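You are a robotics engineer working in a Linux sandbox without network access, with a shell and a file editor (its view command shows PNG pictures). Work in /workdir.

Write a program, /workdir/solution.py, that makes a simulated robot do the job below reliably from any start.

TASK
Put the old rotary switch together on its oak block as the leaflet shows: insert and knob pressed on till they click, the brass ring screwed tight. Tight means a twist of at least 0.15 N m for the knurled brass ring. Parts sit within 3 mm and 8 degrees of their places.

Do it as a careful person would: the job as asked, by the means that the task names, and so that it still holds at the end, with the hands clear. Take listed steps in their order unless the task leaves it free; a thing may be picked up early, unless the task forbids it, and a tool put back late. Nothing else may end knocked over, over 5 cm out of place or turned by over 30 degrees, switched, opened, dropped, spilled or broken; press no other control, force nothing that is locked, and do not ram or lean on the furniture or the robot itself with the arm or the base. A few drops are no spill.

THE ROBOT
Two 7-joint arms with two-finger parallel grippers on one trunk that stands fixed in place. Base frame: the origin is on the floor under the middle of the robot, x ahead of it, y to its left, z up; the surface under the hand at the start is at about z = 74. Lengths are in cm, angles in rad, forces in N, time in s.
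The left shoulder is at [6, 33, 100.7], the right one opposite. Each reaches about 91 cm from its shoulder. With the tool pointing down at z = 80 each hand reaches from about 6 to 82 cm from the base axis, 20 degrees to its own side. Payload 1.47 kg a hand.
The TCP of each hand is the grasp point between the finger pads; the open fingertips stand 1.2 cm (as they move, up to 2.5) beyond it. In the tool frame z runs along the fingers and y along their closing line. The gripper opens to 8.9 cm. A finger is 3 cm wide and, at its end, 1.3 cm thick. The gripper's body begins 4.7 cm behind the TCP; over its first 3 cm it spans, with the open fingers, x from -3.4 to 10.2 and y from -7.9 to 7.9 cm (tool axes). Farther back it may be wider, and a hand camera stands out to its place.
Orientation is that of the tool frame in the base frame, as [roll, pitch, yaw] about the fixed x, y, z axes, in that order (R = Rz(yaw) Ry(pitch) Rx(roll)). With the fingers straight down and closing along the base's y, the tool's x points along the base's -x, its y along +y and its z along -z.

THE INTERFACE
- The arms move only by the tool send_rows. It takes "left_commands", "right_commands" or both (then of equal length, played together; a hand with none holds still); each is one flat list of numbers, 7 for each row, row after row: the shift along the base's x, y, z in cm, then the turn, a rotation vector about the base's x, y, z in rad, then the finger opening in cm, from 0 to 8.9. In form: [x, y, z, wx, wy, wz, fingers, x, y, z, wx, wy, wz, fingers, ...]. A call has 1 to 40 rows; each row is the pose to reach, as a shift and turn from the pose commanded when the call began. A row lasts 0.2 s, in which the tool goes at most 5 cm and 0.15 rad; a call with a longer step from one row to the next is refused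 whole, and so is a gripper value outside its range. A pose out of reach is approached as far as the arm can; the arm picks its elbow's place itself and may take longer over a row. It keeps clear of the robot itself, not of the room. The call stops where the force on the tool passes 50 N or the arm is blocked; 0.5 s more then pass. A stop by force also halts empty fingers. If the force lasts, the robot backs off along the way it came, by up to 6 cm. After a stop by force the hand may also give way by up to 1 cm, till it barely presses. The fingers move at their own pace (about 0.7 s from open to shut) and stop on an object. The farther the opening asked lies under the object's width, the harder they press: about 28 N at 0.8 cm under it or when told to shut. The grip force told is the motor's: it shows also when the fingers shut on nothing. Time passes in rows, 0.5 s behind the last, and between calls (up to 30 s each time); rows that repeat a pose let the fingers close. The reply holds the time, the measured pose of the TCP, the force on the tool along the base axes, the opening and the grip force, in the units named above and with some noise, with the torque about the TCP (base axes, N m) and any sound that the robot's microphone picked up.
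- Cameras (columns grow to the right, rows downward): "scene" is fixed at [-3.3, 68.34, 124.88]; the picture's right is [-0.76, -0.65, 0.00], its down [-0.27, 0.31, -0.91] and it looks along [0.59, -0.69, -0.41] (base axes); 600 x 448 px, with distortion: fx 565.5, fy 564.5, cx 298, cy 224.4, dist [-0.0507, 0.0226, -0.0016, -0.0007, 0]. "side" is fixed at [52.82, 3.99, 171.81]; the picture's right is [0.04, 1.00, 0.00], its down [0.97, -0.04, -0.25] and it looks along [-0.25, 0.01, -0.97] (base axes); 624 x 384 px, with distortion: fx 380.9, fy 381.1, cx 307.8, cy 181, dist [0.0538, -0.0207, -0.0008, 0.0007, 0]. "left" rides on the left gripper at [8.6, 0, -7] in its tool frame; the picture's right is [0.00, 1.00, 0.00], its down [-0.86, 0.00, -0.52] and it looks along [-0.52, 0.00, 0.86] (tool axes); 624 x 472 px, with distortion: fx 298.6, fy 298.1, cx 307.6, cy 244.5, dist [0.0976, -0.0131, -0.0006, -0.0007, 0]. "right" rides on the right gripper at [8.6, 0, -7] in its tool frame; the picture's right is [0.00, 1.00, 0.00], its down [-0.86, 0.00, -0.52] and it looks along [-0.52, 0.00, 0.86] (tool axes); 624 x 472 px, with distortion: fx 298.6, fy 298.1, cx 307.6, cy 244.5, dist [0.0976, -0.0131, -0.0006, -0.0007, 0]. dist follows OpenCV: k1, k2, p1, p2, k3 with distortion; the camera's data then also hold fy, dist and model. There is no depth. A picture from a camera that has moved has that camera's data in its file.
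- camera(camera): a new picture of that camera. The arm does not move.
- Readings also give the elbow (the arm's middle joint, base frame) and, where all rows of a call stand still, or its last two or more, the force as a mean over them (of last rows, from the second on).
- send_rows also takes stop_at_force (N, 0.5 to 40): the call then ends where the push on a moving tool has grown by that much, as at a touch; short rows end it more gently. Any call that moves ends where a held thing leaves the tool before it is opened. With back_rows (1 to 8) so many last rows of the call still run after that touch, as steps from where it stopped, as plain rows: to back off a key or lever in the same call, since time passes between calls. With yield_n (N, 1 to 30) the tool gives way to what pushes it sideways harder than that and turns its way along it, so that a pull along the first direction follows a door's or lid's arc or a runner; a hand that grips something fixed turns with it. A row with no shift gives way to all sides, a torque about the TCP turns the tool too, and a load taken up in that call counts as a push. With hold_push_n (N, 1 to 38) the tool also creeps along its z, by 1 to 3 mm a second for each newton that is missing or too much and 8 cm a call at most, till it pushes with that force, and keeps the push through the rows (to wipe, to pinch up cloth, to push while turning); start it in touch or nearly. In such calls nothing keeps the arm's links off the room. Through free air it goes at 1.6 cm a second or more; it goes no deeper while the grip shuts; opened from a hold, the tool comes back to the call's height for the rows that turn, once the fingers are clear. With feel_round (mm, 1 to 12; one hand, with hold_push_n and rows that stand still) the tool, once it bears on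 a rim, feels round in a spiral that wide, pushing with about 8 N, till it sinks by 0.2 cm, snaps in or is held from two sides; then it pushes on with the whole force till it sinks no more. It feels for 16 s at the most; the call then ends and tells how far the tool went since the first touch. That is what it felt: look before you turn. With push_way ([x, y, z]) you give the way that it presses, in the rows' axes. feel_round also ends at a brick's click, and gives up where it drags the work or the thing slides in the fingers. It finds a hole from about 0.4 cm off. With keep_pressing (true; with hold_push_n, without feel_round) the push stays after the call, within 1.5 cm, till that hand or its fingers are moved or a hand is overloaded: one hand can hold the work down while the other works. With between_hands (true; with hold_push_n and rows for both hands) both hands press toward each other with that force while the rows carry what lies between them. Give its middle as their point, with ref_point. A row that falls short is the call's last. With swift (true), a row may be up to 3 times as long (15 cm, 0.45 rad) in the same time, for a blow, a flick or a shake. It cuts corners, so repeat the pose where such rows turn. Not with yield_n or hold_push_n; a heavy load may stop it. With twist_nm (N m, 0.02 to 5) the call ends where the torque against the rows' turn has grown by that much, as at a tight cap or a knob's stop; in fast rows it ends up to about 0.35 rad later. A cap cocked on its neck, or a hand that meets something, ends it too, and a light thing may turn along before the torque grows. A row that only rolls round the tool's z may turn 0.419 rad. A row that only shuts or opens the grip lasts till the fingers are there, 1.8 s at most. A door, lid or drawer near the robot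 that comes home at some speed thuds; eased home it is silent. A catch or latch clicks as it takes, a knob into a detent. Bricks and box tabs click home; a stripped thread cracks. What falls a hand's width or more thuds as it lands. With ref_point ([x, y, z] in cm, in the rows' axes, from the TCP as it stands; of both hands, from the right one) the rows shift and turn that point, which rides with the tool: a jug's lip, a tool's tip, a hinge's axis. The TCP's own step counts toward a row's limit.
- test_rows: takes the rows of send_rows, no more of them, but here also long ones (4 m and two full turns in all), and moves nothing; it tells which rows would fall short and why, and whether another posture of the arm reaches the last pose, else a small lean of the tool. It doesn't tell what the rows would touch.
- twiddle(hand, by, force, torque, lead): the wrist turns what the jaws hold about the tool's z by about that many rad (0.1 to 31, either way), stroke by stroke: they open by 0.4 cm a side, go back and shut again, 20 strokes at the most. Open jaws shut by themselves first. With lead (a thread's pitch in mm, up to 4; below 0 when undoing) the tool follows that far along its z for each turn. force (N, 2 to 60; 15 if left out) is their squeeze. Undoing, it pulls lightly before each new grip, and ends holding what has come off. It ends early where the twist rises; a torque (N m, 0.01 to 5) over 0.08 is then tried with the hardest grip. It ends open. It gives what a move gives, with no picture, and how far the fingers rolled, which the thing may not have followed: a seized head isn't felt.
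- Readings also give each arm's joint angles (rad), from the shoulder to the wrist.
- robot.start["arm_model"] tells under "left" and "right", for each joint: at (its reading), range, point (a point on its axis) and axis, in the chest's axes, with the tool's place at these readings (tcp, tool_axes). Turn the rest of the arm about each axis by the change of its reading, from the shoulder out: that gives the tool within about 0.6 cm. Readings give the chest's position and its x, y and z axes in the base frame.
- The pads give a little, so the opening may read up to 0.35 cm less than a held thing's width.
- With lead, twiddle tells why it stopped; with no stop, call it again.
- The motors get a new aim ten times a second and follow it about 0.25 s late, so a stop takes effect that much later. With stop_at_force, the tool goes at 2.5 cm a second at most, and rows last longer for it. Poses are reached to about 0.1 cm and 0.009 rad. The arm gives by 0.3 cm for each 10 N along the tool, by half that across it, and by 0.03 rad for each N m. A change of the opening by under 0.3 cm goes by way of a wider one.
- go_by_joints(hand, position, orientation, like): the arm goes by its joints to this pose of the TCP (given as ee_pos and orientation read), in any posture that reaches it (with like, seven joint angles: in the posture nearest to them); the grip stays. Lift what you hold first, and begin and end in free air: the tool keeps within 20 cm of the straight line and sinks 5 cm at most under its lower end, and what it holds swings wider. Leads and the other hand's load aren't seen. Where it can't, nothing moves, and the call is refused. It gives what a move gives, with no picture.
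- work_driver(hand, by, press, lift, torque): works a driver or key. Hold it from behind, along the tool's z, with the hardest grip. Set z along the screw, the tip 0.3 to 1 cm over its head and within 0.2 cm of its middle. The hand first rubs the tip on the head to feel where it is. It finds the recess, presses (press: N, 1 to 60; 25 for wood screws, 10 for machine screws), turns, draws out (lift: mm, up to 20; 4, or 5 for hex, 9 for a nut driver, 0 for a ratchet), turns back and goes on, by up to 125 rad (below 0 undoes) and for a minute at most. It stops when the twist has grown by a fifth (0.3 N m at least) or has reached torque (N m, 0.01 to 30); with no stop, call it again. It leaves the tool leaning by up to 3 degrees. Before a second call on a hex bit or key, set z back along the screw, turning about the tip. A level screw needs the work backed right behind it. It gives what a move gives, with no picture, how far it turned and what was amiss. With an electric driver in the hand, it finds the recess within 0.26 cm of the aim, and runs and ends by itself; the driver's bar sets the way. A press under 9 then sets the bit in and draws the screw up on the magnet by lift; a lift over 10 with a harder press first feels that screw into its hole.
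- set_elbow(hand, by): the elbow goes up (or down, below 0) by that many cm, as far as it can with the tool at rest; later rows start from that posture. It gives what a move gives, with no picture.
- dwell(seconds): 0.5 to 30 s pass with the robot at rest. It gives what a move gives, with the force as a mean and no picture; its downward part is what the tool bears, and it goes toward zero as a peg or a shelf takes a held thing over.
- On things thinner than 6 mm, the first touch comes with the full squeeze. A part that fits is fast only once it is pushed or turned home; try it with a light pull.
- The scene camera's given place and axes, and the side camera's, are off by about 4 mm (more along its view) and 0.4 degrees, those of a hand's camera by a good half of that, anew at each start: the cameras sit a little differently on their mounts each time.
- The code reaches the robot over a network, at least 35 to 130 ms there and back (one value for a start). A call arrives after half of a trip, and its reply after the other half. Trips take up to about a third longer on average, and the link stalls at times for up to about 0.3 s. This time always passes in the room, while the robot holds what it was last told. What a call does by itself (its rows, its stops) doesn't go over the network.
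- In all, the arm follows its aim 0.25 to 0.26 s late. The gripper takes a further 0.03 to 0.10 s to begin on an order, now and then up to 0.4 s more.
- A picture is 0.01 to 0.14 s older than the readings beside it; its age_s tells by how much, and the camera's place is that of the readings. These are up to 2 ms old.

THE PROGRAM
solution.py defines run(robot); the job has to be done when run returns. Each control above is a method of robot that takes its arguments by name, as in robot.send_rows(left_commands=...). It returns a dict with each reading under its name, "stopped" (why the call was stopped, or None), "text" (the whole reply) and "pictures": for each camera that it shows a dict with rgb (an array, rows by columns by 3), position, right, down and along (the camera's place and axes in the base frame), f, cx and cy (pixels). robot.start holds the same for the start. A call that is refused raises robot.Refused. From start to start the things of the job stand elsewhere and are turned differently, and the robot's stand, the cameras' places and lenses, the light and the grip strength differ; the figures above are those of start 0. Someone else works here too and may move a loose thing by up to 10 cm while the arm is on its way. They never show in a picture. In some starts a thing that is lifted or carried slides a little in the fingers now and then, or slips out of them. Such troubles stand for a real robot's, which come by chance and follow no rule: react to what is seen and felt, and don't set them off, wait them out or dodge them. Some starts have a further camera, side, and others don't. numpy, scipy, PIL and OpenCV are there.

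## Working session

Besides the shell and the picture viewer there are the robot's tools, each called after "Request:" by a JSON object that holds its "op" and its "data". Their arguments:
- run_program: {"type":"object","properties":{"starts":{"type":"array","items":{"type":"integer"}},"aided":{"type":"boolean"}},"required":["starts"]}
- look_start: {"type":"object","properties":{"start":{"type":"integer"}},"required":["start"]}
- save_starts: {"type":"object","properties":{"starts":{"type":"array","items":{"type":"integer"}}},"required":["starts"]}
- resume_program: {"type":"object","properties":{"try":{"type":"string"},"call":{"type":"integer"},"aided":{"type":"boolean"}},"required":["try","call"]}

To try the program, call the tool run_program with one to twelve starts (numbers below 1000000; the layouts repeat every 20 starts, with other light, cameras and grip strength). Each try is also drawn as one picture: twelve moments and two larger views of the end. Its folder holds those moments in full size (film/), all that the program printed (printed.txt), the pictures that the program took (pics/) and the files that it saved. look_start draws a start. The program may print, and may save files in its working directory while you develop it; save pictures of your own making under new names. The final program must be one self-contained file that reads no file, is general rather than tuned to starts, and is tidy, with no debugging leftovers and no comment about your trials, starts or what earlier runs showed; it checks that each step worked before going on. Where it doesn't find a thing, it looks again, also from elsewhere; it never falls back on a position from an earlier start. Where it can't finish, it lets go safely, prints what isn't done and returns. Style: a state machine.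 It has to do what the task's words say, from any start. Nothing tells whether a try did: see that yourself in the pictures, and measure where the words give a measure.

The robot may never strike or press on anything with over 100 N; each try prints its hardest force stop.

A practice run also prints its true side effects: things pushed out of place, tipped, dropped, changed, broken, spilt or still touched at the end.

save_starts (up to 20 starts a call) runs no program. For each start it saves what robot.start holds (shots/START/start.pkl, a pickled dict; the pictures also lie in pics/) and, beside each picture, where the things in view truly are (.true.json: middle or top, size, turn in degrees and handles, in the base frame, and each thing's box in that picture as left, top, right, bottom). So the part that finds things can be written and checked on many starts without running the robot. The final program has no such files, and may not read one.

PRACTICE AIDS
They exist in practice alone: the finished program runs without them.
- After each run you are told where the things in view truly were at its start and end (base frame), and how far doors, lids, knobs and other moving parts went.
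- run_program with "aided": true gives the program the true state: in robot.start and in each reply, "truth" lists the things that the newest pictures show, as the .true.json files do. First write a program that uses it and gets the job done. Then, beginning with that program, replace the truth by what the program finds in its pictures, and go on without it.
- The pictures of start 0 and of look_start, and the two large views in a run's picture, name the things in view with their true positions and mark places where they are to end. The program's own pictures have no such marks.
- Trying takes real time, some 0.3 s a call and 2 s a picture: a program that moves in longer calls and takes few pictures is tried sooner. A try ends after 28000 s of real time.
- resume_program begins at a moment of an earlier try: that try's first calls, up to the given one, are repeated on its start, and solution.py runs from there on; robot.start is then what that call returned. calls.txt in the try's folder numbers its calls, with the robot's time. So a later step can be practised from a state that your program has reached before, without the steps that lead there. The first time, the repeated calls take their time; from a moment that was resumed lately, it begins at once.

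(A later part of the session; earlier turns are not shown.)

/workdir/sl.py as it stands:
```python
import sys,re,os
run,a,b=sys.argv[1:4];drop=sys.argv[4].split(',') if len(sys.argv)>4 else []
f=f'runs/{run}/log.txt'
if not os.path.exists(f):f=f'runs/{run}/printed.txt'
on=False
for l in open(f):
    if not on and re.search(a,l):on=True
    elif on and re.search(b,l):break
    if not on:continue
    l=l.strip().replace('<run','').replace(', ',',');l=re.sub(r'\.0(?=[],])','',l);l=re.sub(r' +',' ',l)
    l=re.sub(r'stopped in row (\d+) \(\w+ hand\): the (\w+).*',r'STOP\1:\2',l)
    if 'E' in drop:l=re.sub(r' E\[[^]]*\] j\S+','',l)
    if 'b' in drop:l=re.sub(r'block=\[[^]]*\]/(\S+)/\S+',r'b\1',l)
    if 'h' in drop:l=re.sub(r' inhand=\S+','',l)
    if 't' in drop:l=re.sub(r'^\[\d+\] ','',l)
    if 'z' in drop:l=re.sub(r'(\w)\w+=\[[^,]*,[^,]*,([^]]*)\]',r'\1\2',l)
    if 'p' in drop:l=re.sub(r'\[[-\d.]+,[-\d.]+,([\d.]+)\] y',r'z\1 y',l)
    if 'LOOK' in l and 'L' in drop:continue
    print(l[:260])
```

Request:
{"op": "run_program", "data": {"starts": [3,8,9,14], "aided": true}}

```text
start 3: the program ran to its end; ended at 433 s after 264 calls; force stops 0; side effects: none; picture: runs/020_start3/film.png
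truly, at the start (base frame, cm): oak switch block middle [51.4, -7.1, 75.5], turned -14.0 degrees; round switch cover middle [56.9, 6.7, 75.3], turned 157.0 degrees; porcelain switch insert middle [58.6, 24.4, 76.4], turned 143.0 degrees; knurled brass ring middle [31.3, 29.7, 74.4], turned -167.0 degrees; cream wing knob middle [37.6, -15.4, 75.2], turned -56.0 degrees; porcelain fuse cap middle [54.0, 59.0, 75.6], turned 90.0 degrees; two-hole fuse cover middle [40.0, 56.0, 75.8], turned -8.0 degrees; switch leaflet middle [75.4, 7.6, 87.3], turned -88.0 degrees
truly, at the end (base frame, cm): oak switch block middle [51.1, -7.4, 75.5], turned -22.0 degrees; round switch cover middle [47.1, -5.8, 77.4], turned -94.0 degrees; porcelain switch insert middle [47.1, -5.7, 78.4], turned -24.0 degrees; knurled brass ring middle [47.1, -5.7, 79.1], turned -47.0 degrees; cream wing knob middle [47.1, -5.7, 81.0], turned 157.0 degrees; two-hole fuse cover middle [40.0, 56.0, 75.8], turned -8.0 degrees; porcelain fuse cap middle [54.0, 59.0, 75.6], turned 90.0 degrees
check, check: no click was heard
check, check: no click was heard
check, check: no click was heard
The switch is put together.
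sounds {'heard': 4, 'snap': 3, 'pop': 2} real 484 sim 432.7 pics 49

start 8: the program ran to its end; ended at 150 s after 118 calls; force stops 0; side effects: none; picture: runs/020_start8/film.png
truly, at the start (base frame, cm): oak switch block middle [38.9, -19.6, 75.5], turned 52.0 degrees; round switch cover middle [46.6, 1.2, 75.3], turned 136.0 degrees; porcelain switch insert middle [38.3, 13.8, 76.4], turned -161.0 degrees; knurled brass ring middle [57.4, 21.6, 74.4], turned -32.0 degrees; cream wing knob middle [38.7, 0.2, 75.2], turned -114.0 degrees; switch leaflet middle [72.6, 8.3, 87.3], turned -87.0 degrees
truly, at the end (base frame, cm): oak switch block middle [38.9, -19.6, 75.5], turned 52.0 degrees; round switch cover middle [46.6, 1.2, 75.3], turned 136.0 degrees; porcelain switch insert middle [38.3, 13.8, 76.4], turned -161.0 degrees; knurled brass ring middle [57.4, 21.6, 74.4], turned -32.0 degrees; cream wing knob middle [38.7, 0.2, 75.2], turned -114.0 degrees; two-hole fuse cover middle [40.0, 61.0, 75.8], turned -8.0 degrees
insert, calibrate: it found no way there; nothing moved
insert, calibrate: it found no way there; nothing moved
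insert, calibrate: it found no way there; nothing moved
insert, calibrate: it found no way there; nothing moved
insert, calibrate: it found no way there; nothing moved
insert, calibrate: it found no way there; nothing moved
insert, calibrate: it found no way there; nothing moved
insert, calibrate: it found no way there; nothing moved
Not done: insert, cover, ring, screw, knob, check
sounds {} real 162 sim 149.5 pics 26

start 9: the program ran to its end; ended at 350 s after 225 calls; force stops 0; side effects: none; picture: runs/020_start9/film.png
truly, at the start (base frame, cm): oak switch block middle [53.3, 4.1, 75.5], turned -139.0 degrees; round switch cover middle [39.1, -5.8, 75.3], turned -75.0 degrees; porcelain switch insert middle [37.2, 3.8, 76.4], turned 124.0 degrees; knurled brass ring middle [31.4, -11.6, 74.4], turned -177.0 degrees; cream wing knob middle [30.7, -0.3, 75.2], turned 97.0 degrees; two-hole fuse cover middle [40.0, 51.0, 75.8], turned -8.0 degrees; switch leaflet middle [74.5, -8.2, 87.3], turned -95.0 degrees; porcelain fuse cap middle [54.0, 54.0, 75.6], turned 90.0 degrees
truly, at the end (base frame, cm): oak switch block middle [52.3, 4.3, 75.5], turned -145.0 degrees; round switch cover middle [55.8, 6.7, 77.4], turned 40.0 degrees; porcelain switch insert middle [55.8, 6.7, 78.5], turned 33.0 degrees; knurled brass ring middle [55.8, 6.7, 79.2], turned -179.0 degrees; cream wing knob middle [55.8, 6.7, 81.0], turned -146.0 degrees; two-hole fuse cover middle [40.0, 51.0, 75.8], turned -8.0 degrees; porcelain fuse cap middle [54.0, 54.0, 75.6], turned 90.0 degrees
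The switch is put together.
sounds {'heard': 4, 'snap': 3, 'pop': 1} real 415 sim 349.7 pics 46

start 14: the program ran to its end; ended at 454 s after 304 calls; force stops 0; side effects: none; picture: runs/020_start14/film.png
truly, at the start (base frame, cm): oak switch block middle [34.7, -40.1, 75.5], turned 1.0 degrees; round switch cover middle [27.9, -28.7, 75.3], turned 146.0 degrees; porcelain switch insert middle [32.1, 10.1, 76.4], turned 77.0 degrees; knurled brass ring middle [37.3, -10.4, 74.4], turned 154.0 degrees; cream wing knob middle [40.1, -19.0, 75.2], turned 10.0 degrees; switch leaflet middle [63.5, -16.6, 87.3], turned -75.0 degrees
truly, at the end (base frame, cm): oak switch block middle [34.9, -40.8, 75.5], turned -7.0 degrees; round switch cover middle [30.6, -40.2, 77.4], turned 17.0 degrees; porcelain switch insert middle [30.6, -40.2, 78.4], turned -7.0 degrees; knurled brass ring middle [30.6, -40.2, 79.1], turned -104.0 degrees; cream wing knob middle [30.6, -40.2, 81.0], turned -8.0 degrees; two-hole fuse cover middle [35.0, 41.0, 75.8], turned -8.0 degrees; slate fuse board middle [39.0, 62.0, 77.1], turned -92.0 degrees
insert, seat: the insert did not go on
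insert, seat: the insert did not go on
insert, seat: the insert did not go on
insert, seat: the insert did not go on
insert, seat: the insert did not go on
insert, seat: the insert did not go on
check, check: no click was heard
check, check: no click was heard
check, check: no click was heard
The switch is put together.
sounds {'heard': 2, 'snap': 2, 'pop': 1} real 561 sim 453.6 pics 61
```

```bash
cd /workdir && python sl.py 020_start3 '== TIGHTEN' 'zzz' L,b,E,z,p,h,t | grep -v "swing\|SEE\|FIT" | sed 's/ i7\([0-9.]*\)\/\([-0-9]*\)\/0/ i7\1\/\2/;s/^[lr] //' | cut -c1-130 | head -120; grep -n "heard" runs/020_start{9,14}/log.txt | cut -c1-60,150-330
```

```text
== TIGHTEN screw clicks 1 turns 5.75
roll<grip_ring z81.45 y-102 F[0.8,-0.9,0.6] Tz0.0 o3.87 b-16 i76/-17 r78.7/106/0
move<grip_ring z81.65 y-103 F[-0.1,0.6,0.1] Tz-0.02 o3.87 b-16 i76/-17 r78.7/106/0
grip<grip_ring z81.64 y-103 F[0.6,0.8,-0.2] Tz0.0 o2.62 b-16 i76/-17 r78.7/106/0
press<tighten z81.23 y-103 F[-5.8,6.4,18.8] Tz-0.02 o2.62 b-16 i76/-17 r78.7/106/0
roll<tighten z81.22 y-106 F[-6.1,6.7,21.1] Tz-0.01 o2.62 b-16 i76/-17 r78.7/103/0
roll<tighten z81.22 y-110 F[-5.9,3.3,21.3] Tz0.01 o2.62 b-16 i76/-17 r78.7/99/0
roll<tighten z81.22 y-113 F[-4.6,4.2,22.3] Tz0.02 o2.62 b-16 i76/-17 r78.7/96/0
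roll<tighten z81.22 y-119 F[-6.1,3.7,21.9] Tz0.04 o2.62 b-16 i76/-17 r78.7/90/0
roll<tighten z81.22 y-124 F[-5.3,4,21.2] Tz0.02 o2.62 b-16 i76/-17 r78.7/85/0
roll<tighten z81.2 y-130 F[-6,4.9,21.2] Tz0.06 o2.62 b-16 i76/-17 r78.7/79/0
roll<tighten z81.19 y-136 F[-4.4,4.5,21.9] Tz0.05 o2.62 b-16 i76/-17 r78.7/73/0
roll<tighten z81.19 y-142 F[-3.2,2.2,21.7] Tz0.06 o2.62 b-16 i76/-17 r78.7/67/0
roll<tighten z81.19 y-147 F[-4,3.6,21.2] Tz0.06 o2.62 b-16 i76/-17 r78.7/61/0
roll<tighten z81.19 y-153 F[-4.4,3.6,22.1] Tz0.06 o2.62 b-16 i76/-17 r78.7/56/0
roll<tighten z81.19 y-159 F[-4.3,3.6,21.1] Tz0.05 o2.62 b-16 i76/-17 r78.7/50/0
roll<tighten z81.2 y-164 F[-3.2,4.3,21.8] Tz0.06 o2.62 b-16 i76/-17 r78.7/44/0
roll<tighten z81.19 y-170 F[-5.2,3.7,23.2] Tz0.1 o2.62 b-16 i76/-17 r78.7/39/0
roll<tighten z81.19 y-176 F[-4.2,4.4,20.8] Tz0.07 o2.62 b-16 i76/-17 r78.7/33/0
roll<tighten z81.19 y178 F[-2.5,2.4,22.2] Tz0.12 o2.62 b-16 i76/-17 r78.7/27/0
roll<tighten z81.19 y173 F[-2.5,3.7,20.8] Tz0.13 o2.62 b-16 i76/-17 r78.7/22/0
roll<tighten z81.2 y167 F[-2.5,2.9,21.6] Tz0.21 o2.62 b-16 i76/-18 r78.7/16/0
roll<tighten z81.19 y161 F[-2.2,2.1,21.6] Tz0.2 o2.62 b-16 i76/-18 r78.7/10/0
roll<tighten z81.19 y156 F[-2.9,2,21] Tz0.19 o2.62 b-16 i76/-18 r78.7/5/0
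roll<tighten z81.2 y150 F[-3.1,3.9,23.1] Tz0.21 o2.62 b-16 i76/-18 r78.7/-1/0
roll<tighten z81.2 y144 F[-2.5,1.7,21.4] Tz0.18 o2.62 b-16 i76/-18 r78.7/-7/0
roll<tighten z81.2 y138 F[-3.3,2.6,21.2] Tz0.19 o2.62 b-17 i76/-18 r78.7/-12/0
roll<tighten z81.2 y133 F[-0.2,1.7,23.1] Tz0.26 o2.62 b-17 i76/-18 r78.7/-18/0
roll<tighten z81.2 y127 F[-0.1,2.1,19.7] Tz0.26 o2.62 b-17 i76/-19 r78.7/-23/0
roll<tighten z81.2 y122 F[-1.8,2.2,22.7] Tz0.23 o2.62 b-17 i76/-19 r78.7/-28/0
roll<tighten z81.21 y115 F[-1.8,1.7,22.5] Tz0.24 o2.62 b-18 i76/-19 r78.7/-32/0
roll<tighten z81.21 y109 F[0.2,0.1,22.6] Tz0.18 o2.57 b-18 i76/-19 r78.7/-33/0
roll<tighten z81.2 y104 F[0.2,-2.4,21.8] Tz0.22 o2.52 b-18 i76/-19 r78.7/-33/0
press<tighten z81.21 y104 F[1.3,-2.5,2.4] Tz-0.04 o2.52 b-18 i76/-20 r78.7/-34/0
grip<tighten z81.05 y104 F[-0.2,-0.3,0.1] Tz0.03 o3.82 b-18 i76/-20 r78.7/-34/0
move<rise z86 y104 F[-0.5,0.1,-0.6] Tz-0.01 o3.82 b-18 i76/-20 r78.7/-34/0
== TIGHTEN screw clicks 1 turns 5.75
move<grip_ring z81.7 y-114 F[-0.5,-0.2,0.6] Tz-0.01 o3.82 b-18 i76/-20 r78.7/-34/0
move<grip_ring z81.59 y-114 F[0.9,-0.6,0.4] Tz-0.01 o3.82 b-18 i76/-20 r78.7/-34/0
grip<grip_ring z81.61 y-114 F[-0.4,0,0.8] Tz-0.01 o2.56 b-18 i76/-20 r78.7/-34/0
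press<tighten z81.21 y-114 F[-4.2,4.8,18.9] Tz0.04 o2.56 b-18 i76/-20 r78.7/-34/0
roll<tighten z81.2 y-117 F[-5.6,4.6,22.1] Tz0.21 o2.56 b-19 i76/-20 r78.7/-36/0
roll<tighten z81.21 y-121 F[-4.7,1.6,20.9] Tz0.24 o2.56 b-20 i76/-22 r78.7/-39/0
roll<tighten z81.21 y-124 F[-5.4,3.5,22.4] Tz0.27 o2.56 b-20 i76/-22 r78.7/-42/0
roll<tighten z81.19 y-130 F[-2.7,-0.6,21.9] Tz0.32 o2.56 b-22 i76/-24 r78.7/-47/0
press<tighten z81.22 y-130 F[1.1,-1.4,1.5] Tz-0.01 o2.56 b-23 i76/-24 r78.7/-48/0
grip<tighten z81.1 y-130 F[-0.9,-0.2,0.1] Tz0.01 o3.87 b-23 i76/-24 r78.7/-48/0
move<rise z86.03 y-130 F[-0.2,0.1,0.3] Tz-0.01 o3.87 b-23 i76/-24 r78.7/-48/0
== LOCATE knob clicks 1 turns 5.75
== GRASP knob clicks 1 turns 5.75
grip<grasp z86.02 y-130 F[-0.7,-0.6,-1.1] Tz0.0 o2.98 b-23 k74/-56/0
move<grasp z83.11 y124 F[-0.9,-0.8,0.6] Tz-0.01 o2.98 b-23 k74/-56/0
move<grasp z77.56 y124 F[-0.5,0.2,0.6] Tz0.02 o2.98 b-23 k74/-56/0
grip<grasp z77.58 y124 F[0.2,-0.3,0.4] Tz-0.03 o1.02 b-23 k74/-56/0
HELD <[-0.09,-0.01,3.74] -0.5>
move<rise z78.97 y124 F[0.4,-0.1,0.8] Tz0.01 o1.02 b-23 k75.4/-56/0
move<rise z85.98 y124 F[-0.5,0.1,-0.2] Tz-0.01 o1.02 b-23 k82.4/-56/0
== LOCATE knob clicks 1 turns 5.75
== ALIGN knob clicks 1 turns 5.75
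move<align z86.97 y-23 F[0,0.7,-0.2] Tz0.02 o1.02 b-23 k83.4/157/0
HELD <[-0.05,-0,3.67] -0.8>
move<align z85.06 y-23 F[0.9,-0.5,0.1] Tz-0.02 o1.02 b-23 k81.5/157/0
HELD <[-0.06,-0,3.68] -0.9>
move<align z85.07 y-23 F[0.1,-0.1,-0.2] Tz-0.02 o1.02 b-23 k81.5/157/0
move<settle z85.06 y-23 F[-0.2,-0.9,0.1] Tz0.0 o1.02 b-23 k81.5/157/0
== SEAT knob clicks 1 turns 5.75
move<seat z83.33 y-23 F[0.4,-0.2,-0.2] Tz0.04 o1.02 b-22 k79.7/157/0 | heard: snap,pop STOP15:force
grip<seat z83.33 y-23 F[0,-0.2,1] Tz0.03 o2.6 b-22 k79.7/157/0
== INSPECT knob clicks 1 turns 5.75
move<rise z86.93 y-23 F[-0.3,0.4,0] Tz0.0 o2.6 b-22 k79.7/157/0
== LOCATE check clicks 1 turns 5.75
== CHECK check clicks 1 turns 5.75
grip<check z87.98 y-109 F[0.4,0.3,0.4] Tz-0.02 o0.0 b-22
move<check z84.69 y-112 F[-1,0.2,-0.2] Tz-0.01 o0.0 b-22 | STOP20:force
press<check z84.67 y-112 F[-3.5,4.3,12.1] Tz-0.01 o0.0 b-22
move<rise z86.55 y-112 F[0.2,-0.6,0] Tz-0.01 o0.0 b-22
!! check,check: no click was heard
== RECOVER check clicks 1 turns 5.75
grip<recover z86.57 y-112 F[0.9,-0.1,-0.4] Tz0.01 o1.48 b-22
== LOCATE check clicks 1 turns 5.75
== CHECK check clicks 1 turns 5.75
grip<check z88.04 y-109 F[0.4,0.5,0.1] Tz0.02 o0.0 b-22
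move<check z84.67 y-112 F[-0.8,0.1,1.3] Tz0.01 o0.0 b-22 | STOP19:force
press<check z84.68 y-112 F[-5.5,5.3,19.3] Tz0.02 o0.0 b-22
move<rise z86.46 y-112 F[0,-0.4,0.4] Tz-0.01 o0.0 b-22
!! check,check: no click was heard
== RECOVER check clicks 1 turns 5.75
grip<recover z86.46 y-112 F[0.1,0.2,0.4] Tz0.01 o1.46 b-22
move<rise z86.97 y-112 F[0.1,0.5,0.4] Tz0.02 o1.46 b-22
== LOCATE check clicks 1 turns 5.75
== CHECK check clicks 1 turns 5.75
grip<check z88.07 y-109 F[-0.2,-0.6,0.1] Tz-0.01 o0.02 b-22
move<check z84.66 y-112 F[-0.3,0.3,1] Tz0.01 o0.02 b-22 | STOP18:force
press<check z84.64 y-112 F[-7.2,6.4,24.5] Tz0.04 o0.02 b-22
move<rise z86.22 y-112 F[-0.4,-1,0.5] Tz0.0 o0.02 b-22
!! check,check: no click was heard
== RECOVER check clicks 1 turns 5.75
grip<recover z86.21 y-112 F[-0.8,0.4,0.9] Tz0.01 o1.5 b-22
move<rise z86.95 y-112 F[0.3,0.4,0.1] Tz0.01 o1.5 b-22
== LOCATE check clicks 1 turns 5.75
== CHECK check clicks 1 turns 5.75
!! The switch is put together.
!! sounds {'heard': 4,'snap': 3,'pop': 2} real 484 sim 432.7 pics 49
runs/020_start9/log.txt:77:  [62] l move<seat [56.29, 6.96, 139/0 insert=[56.4, 6.9, 76.0]/41/0 inhand=[0.12, 0.03, 2.61] | heard: snap
runs/020_start9/log.txt:193:  [153] l roll<screw [56.5, 6.84-139/0 insert=[56.5, 6.8, 76.0]/39/0 ring=[56.5, 6.8, 79.2]/-18/0 | heard: pop
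runs/020_start9/log.txt:238:  [208] l roll<screw [56.41, 6.90]/-140/0 insert=[56.4, 6.9, 76.0]/39/0 ring=[56.4, 6.9, 78.9]/-139/0 | heard: snap
runs/020_start9/log.txt:365:  [340] l move<seat [55.87, 6.71-145/0 knob=[55.9, 6.7, 79.7]/-146/0 inhand=[-0.01, -0.03, 3.49] | heard: snap stopped in row 14 (left hand): the force on the tool changed by as much as was asked
runs/020_start9/log.txt:379:!! sounds {'heard': 4, 'snap': 3
runs/020_start14/log.txt:239:  [130] r move<seat [30.48, -408, 74.0]/1/0 insert=[30.5, -40.1, 76.0]/2/0 inhand=[0.05, 0.02, 2.69] | heard: snap stopped in row 13 (right hand): the force on the tool changed by as much as was asked
runs/020_start14/log.txt:529:  [408] r move<seat [30.58, -408, 74.0]/-7/0 knob=[30.5, -40.2, 79.7]/-7/0 inhand=[-0.08, 0.02, 3.56] | heard: snap, pop stopped in row 12 (right hand): the force on the tool changed by as much as was asked
runs/020_start14/log.txt:546:!! check, check: no click was h
runs/020_start14/log.txt:559:!! check, check: no click was h
runs/020_start14/log.txt:572:!! check, check: no click was h
runs/020_start14/log.txt:580:!! sounds {'heard': 2, 'snap': 
```

```bash
cd /workdir && python sl.py 020_start9 '== SCREW' '== TIGHTEN' L,E,h,t | grep -v "swing\|SEE\|FIT\|== \|settle" | sed 's/^[lr] //;s/block=//;s/insert=//;s/ring=//' | cut -c1-170 | head -36; echo; python sl.py 020_start3 '== SCREW' '== TIGHTEN' L,E,h,t | grep -B2 -A1 heard | sed 's/^[lr] //;s/block=//;s/insert=//;s/ring=//' | cut -c1-170; echo;  python sl.py 020_start14 '== ALIGN' '== INSPECT' L,E,t,b | grep -v "swing\|FIT\|== " | sed 's/^[lr] //;s/block=//;s/insert=//;s/ring=//' | cut -c1-150 | head -42
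```

```text
grip<grip_ring [56.53,6.93,87.05] y-98 F[-0.5,0.7,0.4] Tz0.01 o3.85 [56.55,6.82,74]/-139/0 [56.5,6.9,76]/41/0 [56.5,6.9,79.3]/-138/0
move<grip_ring [56.45,6.91,81.67] y-87 F[-0.1,0.8,0.3] Tz-0.01 o3.85 [56.55,6.82,74]/-139/0 [56.5,6.9,76]/41/0 [56.5,6.9,79.3]/-138/0
move<grip_ring [56.49,6.82,81.66] y-87 F[0.2,0.7,0] Tz-0.01 o3.85 [56.55,6.82,74]/-139/0 [56.5,6.9,76]/41/0 [56.5,6.9,79.3]/-138/0
grip<grip_ring [56.49,6.82,81.66] y-87 F[-0.3,-0.5,-0.2] Tz0.0 o2.53 [56.55,6.82,74]/-139/0 [56.5,6.9,76]/41/0 [56.5,6.9,79.3]/-138/0
roll<screw [56.5,6.84,81.58] y32 F[1.3,0.3,4] Tz0.0 o2.53 [56.45,6.82,74]/-139/0 [56.5,6.8,76]/39/0 [56.5,6.8,79.2]/-18/0 | heard: pop
grip<screw [56.43,6.82,81.35] y32 F[-1,0.7,0.2] Tz0.0 o3.88 [56.45,6.82,74]/-139/0 [56.5,6.8,76]/39/0 [56.5,6.8,79.2]/-18/0
roll<grip_ring [56.35,6.79,81.45] y-87 F[0.2,-0.5,-0.3] Tz0.02 o3.88 [56.45,6.82,74]/-139/0 [56.5,6.8,76]/39/0 [56.5,6.8,79.2]/-18/0
move<grip_ring [56.37,6.78,81.55] y-87 F[-0.6,0.2,-0.7] Tz0.0 o3.88 [56.45,6.82,74]/-139/0 [56.5,6.8,76]/39/0 [56.5,6.8,79.2]/-18/0
grip<grip_ring [56.38,6.78,81.56] y-87 F[-1.2,-0.9,0.5] Tz-0.01 o2.56 [56.45,6.82,74]/-139/0 [56.4,6.8,76]/40/0 [56.4,6.8,79.2]/-18/0
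roll<screw [56.43,6.76,81.48] y32 F[-1.1,0.3,1.8] Tz0.02 o2.56 [56.45,6.82,74]/-139/0 [56.4,6.8,76]/39/0 [56.4,6.8,79.2]/102/0
grip<screw [56.42,6.84,81.32] y32 F[0.6,-0.7,0.9] Tz-0.02 o3.85 [56.45,6.82,74]/-139/0 [56.4,6.8,76]/39/0 [56.4,6.8,79.2]/102/0
roll<grip_ring [56.42,6.78,81.36] y-87 F[-0.4,-0.8,-0.4] Tz0.02 o3.85 [56.45,6.82,74]/-139/0 [56.4,6.8,76]/39/0 [56.4,6.8,79.2]/102/0
move<grip_ring [56.35,6.9,81.56] y-87 F[-0.4,0.8,0.4] Tz-0.01 o3.85 [56.45,6.82,74]/-139/0 [56.4,6.8,76]/39/0 [56.4,6.8,79.2]/102/0
grip<grip_ring [56.36,6.91,81.57] y-87 F[0.2,0.7,0.4] Tz-0.01 o2.55 [56.35,6.82,74]/-139/0 [56.4,6.8,76]/39/0 [56.4,6.8,79.2]/102/0
roll<screw [56.24,6.76,81.53] y32 F[-1.3,-1.8,3.7] Tz0.0 o2.55 [56.35,6.92,74]/-139/0 [56.3,6.9,76]/39/0 [56.3,6.9,79.1]/-139/0
grip<screw [56.32,6.82,81.43] y33 F[0.5,-0.1,-0.6] Tz0.0 o3.88 [56.35,6.92,74]/-139/0 [56.3,6.9,76]/39/0 [56.3,6.9,79.1]/-139/0
roll<grip_ring [56.31,6.94,81.41] y-87 F[-0.1,-0.5,-0.2] Tz0.02 o3.88 [56.35,6.92,74]/-139/0 [56.3,6.9,76]/39/0 [56.3,6.9,79.1]/-139/0
move<grip_ring [56.36,6.95,81.61] y-87 F[-0.1,0.1,0.1] Tz-0.03 o3.88 [56.35,6.92,74]/-139/0 [56.3,6.9,76]/39/0 [56.3,6.9,79.1]/-139/0
grip<grip_ring [56.36,6.95,81.62] y-87 F[-0.4,-0.2,0.1] Tz-0.01 o2.55 [56.35,6.92,74]/-139/0 [56.4,6.9,76]/39/0 [56.4,6.9,79.1]/-139/0
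roll<screw [56.32,6.85,81.56] y32 F[-2.3,0.2,2.7] Tz0.0 o2.55 [56.35,6.92,74]/-139/0 [56.4,6.9,76]/39/0 [56.4,6.9,79]/-19/0
grip<screw [56.33,6.87,81.42] y32 F[0.1,0,0.8] Tz-0.02 o3.86 [56.35,6.92,74]/-139/0 [56.4,6.9,76]/39/0 [56.4,6.9,79]/-19/0
roll<grip_ring [56.33,6.83,81.41] y-87 F[-0.8,0.6,0.3] Tz-0.01 o3.86 [56.35,6.92,74]/-139/0 [56.4,6.9,76]/39/0 [56.4,6.9,79]/-19/0
move<grip_ring [56.4,6.88,81.63] y-87 F[-0.3,-0.2,-0.8] Tz0.0 o3.86 [56.35,6.92,74]/-139/0 [56.4,6.9,76]/39/0 [56.4,6.9,79]/-19/0
grip<grip_ring [56.31,6.87,81.61] y-87 F[-0.7,-0.1,0.5] Tz0.03 o2.55 [56.35,6.92,74]/-139/0 [56.3,6.9,76]/40/0 [56.3,6.9,79]/-19/0
roll<screw [56.34,6.85,81.51] y32 F[-1.1,1.3,4.4] Tz-0.01 o2.55 [56.35,6.92,74]/-139/0 [56.4,6.9,76]/39/0 [56.4,6.9,79]/101/0
grip<screw [56.34,6.86,81.52] y32 F[0.8,0.3,-1.1] Tz0.01 o3.87 [56.35,6.92,74]/-139/0 [56.4,6.9,76]/39/0 [56.4,6.9,79]/101/0
roll<grip_ring [56.36,6.84,81.41] y-87 F[-0.3,0,-0.2] Tz-0.01 o3.87 [56.35,6.92,74]/-139/0 [56.4,6.9,76]/39/0 [56.4,6.9,79]/101/0
move<grip_ring [56.38,6.88,81.5] y-87 F[1.2,0.4,0.8] Tz0.02 o3.87 [56.35,6.92,74]/-139/0 [56.4,6.9,76]/39/0 [56.4,6.9,79]/101/0
grip<grip_ring [56.38,6.85,81.51] y-87 F[0.3,-0.4,0.2] Tz-0.04 o2.57 [56.35,6.92,74]/-139/0 [56.4,6.9,76]/39/0 [56.4,6.9,79]/101/0
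roll<screw [56.41,6.9,81.46] y32 F[-1.6,0,4.2] Tz-0.02 o2.57 [56.39,6.86,74]/-140/0 [56.4,6.9,76]/39/0 [56.4,6.9,78.9]/-139/0 | heard: snap
grip<screw [56.4,6.91,81.46] y32 F[0.8,0.3,0] Tz-0.01 o3.88 [56.39,6.86,74]/-140/0 [56.4,6.9,76]/39/0 [56.4,6.9,78.9]/-139/0
roll<grip_ring [56.36,6.95,81.29] y-87 F[0.5,0.3,0] Tz-0.01 o3.88 [56.39,6.86,74]/-140/0 [56.4,6.9,76]/39/0 [56.4,6.9,78.9]/-139/0
move<grip_ring [56.22,6.91,81.55] y-87 F[-0.2,0,0.6] Tz0.0 o3.88 [56.39,6.86,74]/-140/0 [56.4,6.9,76]/39/0 [56.4,6.9,78.9]/-139/0
grip<grip_ring [56.36,6.84,81.64] y-87 F[0.4,0.1,0.5] Tz-0.01 o2.55 [56.39,6.86,74]/-140/0 [56.4,6.9,76]/39/0 [56.4,6.9,78.9]/-139/0
roll<screw [56.37,6.77,81.57] y32 F[-0.4,-0.1,4.7] Tz0.0 o2.55 [56.29,6.76,74]/-140/0 [56.3,6.7,76]/38/0 [56.3,6.7,78.8]/-20/0
grip<screw [56.3,6.79,81.41] y32 F[-0.5,-0.9,0.7] Tz-0.01 o3.87 [56.29,6.76,74]/-140/0 [56.3,6.7,76]/38/0 [56.3,6.7,78.8]/-20/0

move<grip_ring [47.17,-5.87,81.63] y-103 F[0.3,1.3,0.4] Tz-0.03 o3.9 [47.15,-5.89,74]/-15/0 [47.2,-5.9,76]/-15/0 [47.2,-5.9,79]/134/0
grip<grip_ring [47.18,-5.88,81.64] y-103 F[0.9,-0.4,-0.2] Tz-0.02 o2.61 [47.15,-5.89,74]/-15/0 [47.2,-5.9,76]/-15/0 [47.2,-5.9,79]/134/0
roll<screw [47.18,-5.91,81.55] y16 F[-0.4,0.6,2] Tz-0.01 o2.61 [47.15,-5.89,74]/-15/0 [47.2,-5.9,76]/-16/0 [47.2,-5.9,79]/-107/0 | heard: pop
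grip<screw [47.19,-5.85,81.44] y16 F[-0.7,-0.1,0.4] Tz-0.01 o3.88 [47.15,-5.89,74]/-15/0 [47.2,-5.9,76]/-16/0 [47.2,-5.9,79]/-107/0
--
move<grip_ring [47.21,-5.85,81.64] y-103 F[0.6,0,0.6] Tz-0.02 o3.88 [47.15,-5.89,74]/-15/0 [47.2,-5.9,76]/-16/0 [47.2,-5.9,79]/-107/0
grip<grip_ring [47.21,-5.85,81.64] y-103 F[0,0.4,-0.3] Tz-0.03 o2.59 [47.25,-5.89,74]/-15/0 [47.2,-5.9,76]/-16/0 [47.2,-5.9,79]/-107/0
roll<screw [47.11,-5.89,81.57] y16 F[-1.8,-0.5,2.7] Tz-0.01 o2.59 [47.15,-5.89,74]/-15/0 [47.2,-5.9,76]/-17/0 [47.2,-5.9,78.9]/12/0 | heard: snap
grip<screw [47.18,-5.85,81.49] y16 F[-0.1,-0.7,0.5] Tz0.0 o3.91 [47.25,-5.89,74]/-15/0 [47.2,-5.9,76]/-17/0 [47.2,-5.9,78.9]/12/0

move<align [30.47,-40.16,82.63] y-89 F[0.6,-0.1,-0.4] Tz0.03 o4.57 b1 [30.5,-40.1,80]/1/0 inhand=[0.07,0.03,2.63]
HELD <[0.08,-0.01,2.57] -89.8>
SEE follow block True [0.96] <[30.38,-40.14,74] 1.0> err=[-0.03,0.04,0]/0
move<align [30.35,-40.21,80.13] y-89 F[0.1,0.2,-0.1] Tz0.01 o4.57 b1 [30.4,-40.2,77.5]/1/0 inhand=[0.02,0.05,2.63]
HELD <[0.08,-0.01,2.56] -89.8>
SEE follow block True [0.89] <[30.46,-40.15,74] 1.0> err=[0.06,0.02,0]/0
move<align [30.52,-40.23,80.11] y-89 F[0.6,0.3,0] Tz-0.02 o4.57 b1 [30.5,-40.2,77.4]/1/0 inhand=[0.04,-0.02,2.71]
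move<seat [30.48,-40.36,79.75] y-89 F[-0.4,-0.5,-0.1] Tz-0.01 o4.57 b1 [30.5,-40.3,77.1]/1/0 inhand=[0.06,0.02,2.65] | STOP6:force
!! insert,seat: the insert did not go on
move<rise [30.48,-40.14,87] y-89 F[-0.2,-0.7,-0.3] Tz0.04 o4.57 b1 [30.5,-40.1,84.3]/1/0 inhand=[0.04,0.02,2.7]
move<align [30.34,-40.13,82.65] y-89 F[0.3,-0.3,-1.1] Tz-0.02 o4.57 b1 [30.4,-40.1,80]/1/0 inhand=[0.03,0.06,2.65]
HELD <[0.08,-0.01,2.57] -89.8>
SEE follow block True [0.92] <[30.37,-40.15,74] 1.0> err=[-0.03,0.02,0]/-0
move<align [30.35,-40.14,80.22] y-89 F[-0.2,0.2,-0.4] Tz-0.01 o4.57 b1 [30.4,-40.1,77.6]/1/0 inhand=[0.04,0.05,2.62]
HELD <[0.08,-0.01,2.56] -89.8>
SEE follow block True [0.89] <[30.46,-40.15,74] 1.0> err=[0.06,0.03,0]/-0
move<align [30.46,-40.23,80.21] y-89 F[0.2,0.6,-0.7] Tz0.02 o4.57 b1 [30.5,-40.2,77.5]/1/0 inhand=[0.03,0.04,2.71]
move<seat [30.61,-40.32,79.76] y-89 F[-0.1,-1.4,0.7] Tz0.01 o4.57 b1 [30.6,-40.3,77.1]/1/0 inhand=[0.02,-0.01,2.66] | STOP5:force
!! insert,seat: the insert did not go on
move<rise [30.53,-40.39,86.93] y-89 F[0.4,0.6,-0.5] Tz-0.02 o4.57 b1 [30.5,-40.4,84.3]/1/0 inhand=[-0.01,-0.03,2.63]
move<align [30.47,-40.22,82.69] y-89 F[-0.2,-0.3,0] Tz-0.01 o4.57 b1 [30.5,-40.2,80]/1/0 inhand=[0.02,0.03,2.69]
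HELD <[0.08,-0.01,2.57] -89.8>
SEE follow block True [0.95] <[30.39,-40.14,74] 1.0> err=[-0.01,0.04,0]/-0
move<align [30.46,-40.28,80.18] y-89 F[-0.2,0.9,-1.6] Tz0.03 o4.57 b1 [30.5,-40.2,77.5]/1/0 inhand=[0.08,0.04,2.68]
HELD <[0.08,-0.01,2.57] -89.8>
SEE follow block True [0.97] <[30.49,-40.15,74] 0.9> err=[0.09,0.03,0]/-0
move<align [30.54,-40.22,80.17] y-89 F[0.1,0.1,-0.4] Tz-0.01 o4.57 b1 [30.6,-40.2,77.5]/1/0 inhand=[0.02,0.06,2.67]
move<seat [30.46,-40.23,79.59] y-89 F[0.2,0,-1.3] Tz0.03 o4.57 b1 [30.5,-40.2,76.9]/1/0 inhand=[0.03,0.04,2.69] | STOP5:force
!! insert,seat: the insert did not go on
move<rise [30.45,-40.21,86.93] y-89 F[0,0.9,-1] Tz0.04 o4.57 b1 [30.4,-40.2,84.3]/1/0 inhand=[0.01,-0.05,2.63]
move<align [30.42,-40.3,82.73] y-89 F[0.4,0.3,-0.8] Tz-0.01 o4.57 b1 [30.4,-40.3,80]/1/0 inhand=[0,-0.02,2.73]
HELD <[0.08,-0.01,2.57] -89.8>
SEE follow block True [0.88] <[30.43,-40.15,74] 1.0> err=[0.03,0.02,0]/0
move<align [30.49,-40.25,80.13] y-89 F[-0.2,-0.3,-1.2] Tz-0.01 o4.57 b1 [30.5,-40.2,77.5]/1/0 inhand=[0.05,0.01,2.63]
HELD <[0.06,-0.01,2.57] -89.8>
SEE follow block True [0.89] <[30.53,-40.15,74] 1.0> err=[0.13,0.02,0]/-0
move<align [30.56,-40.17,80.13] y-89 F[0,-0.1,-0.9] Tz0.0 o4.57 b1 [30.5,-40.1,77.5]/1/0 inhand=[0.07,-0.06,2.63]
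move<seat [30.48,-40.13,79.61] y-89 F[-0.3,0.1,-0.5] Tz-0.04 o4.57 b1 [30.5,-40.1,76.9]/1/0 inhand=[0.03,0.02,2.71] | STOP5:force
!! insert,seat: the insert did not go on
move<rise [30.57,-40.06,86.93] y-89 F[0.1,-0.4,-0.5] Tz-0.02 o4.57 b1 [30.6,-40,84.3]/1/0 inhand=[0.06,0.03,2.63]
move<align [30.63,-40.14,82.69] y-89 F[1.1,1,-0.5] Tz-0.02 o4.57 b1 [30.6,-40.1,80]/1/0 inhand=[0.04,-0.03,2.69]
HELD <[0.04,-0.01,2.59] -89.8>
```

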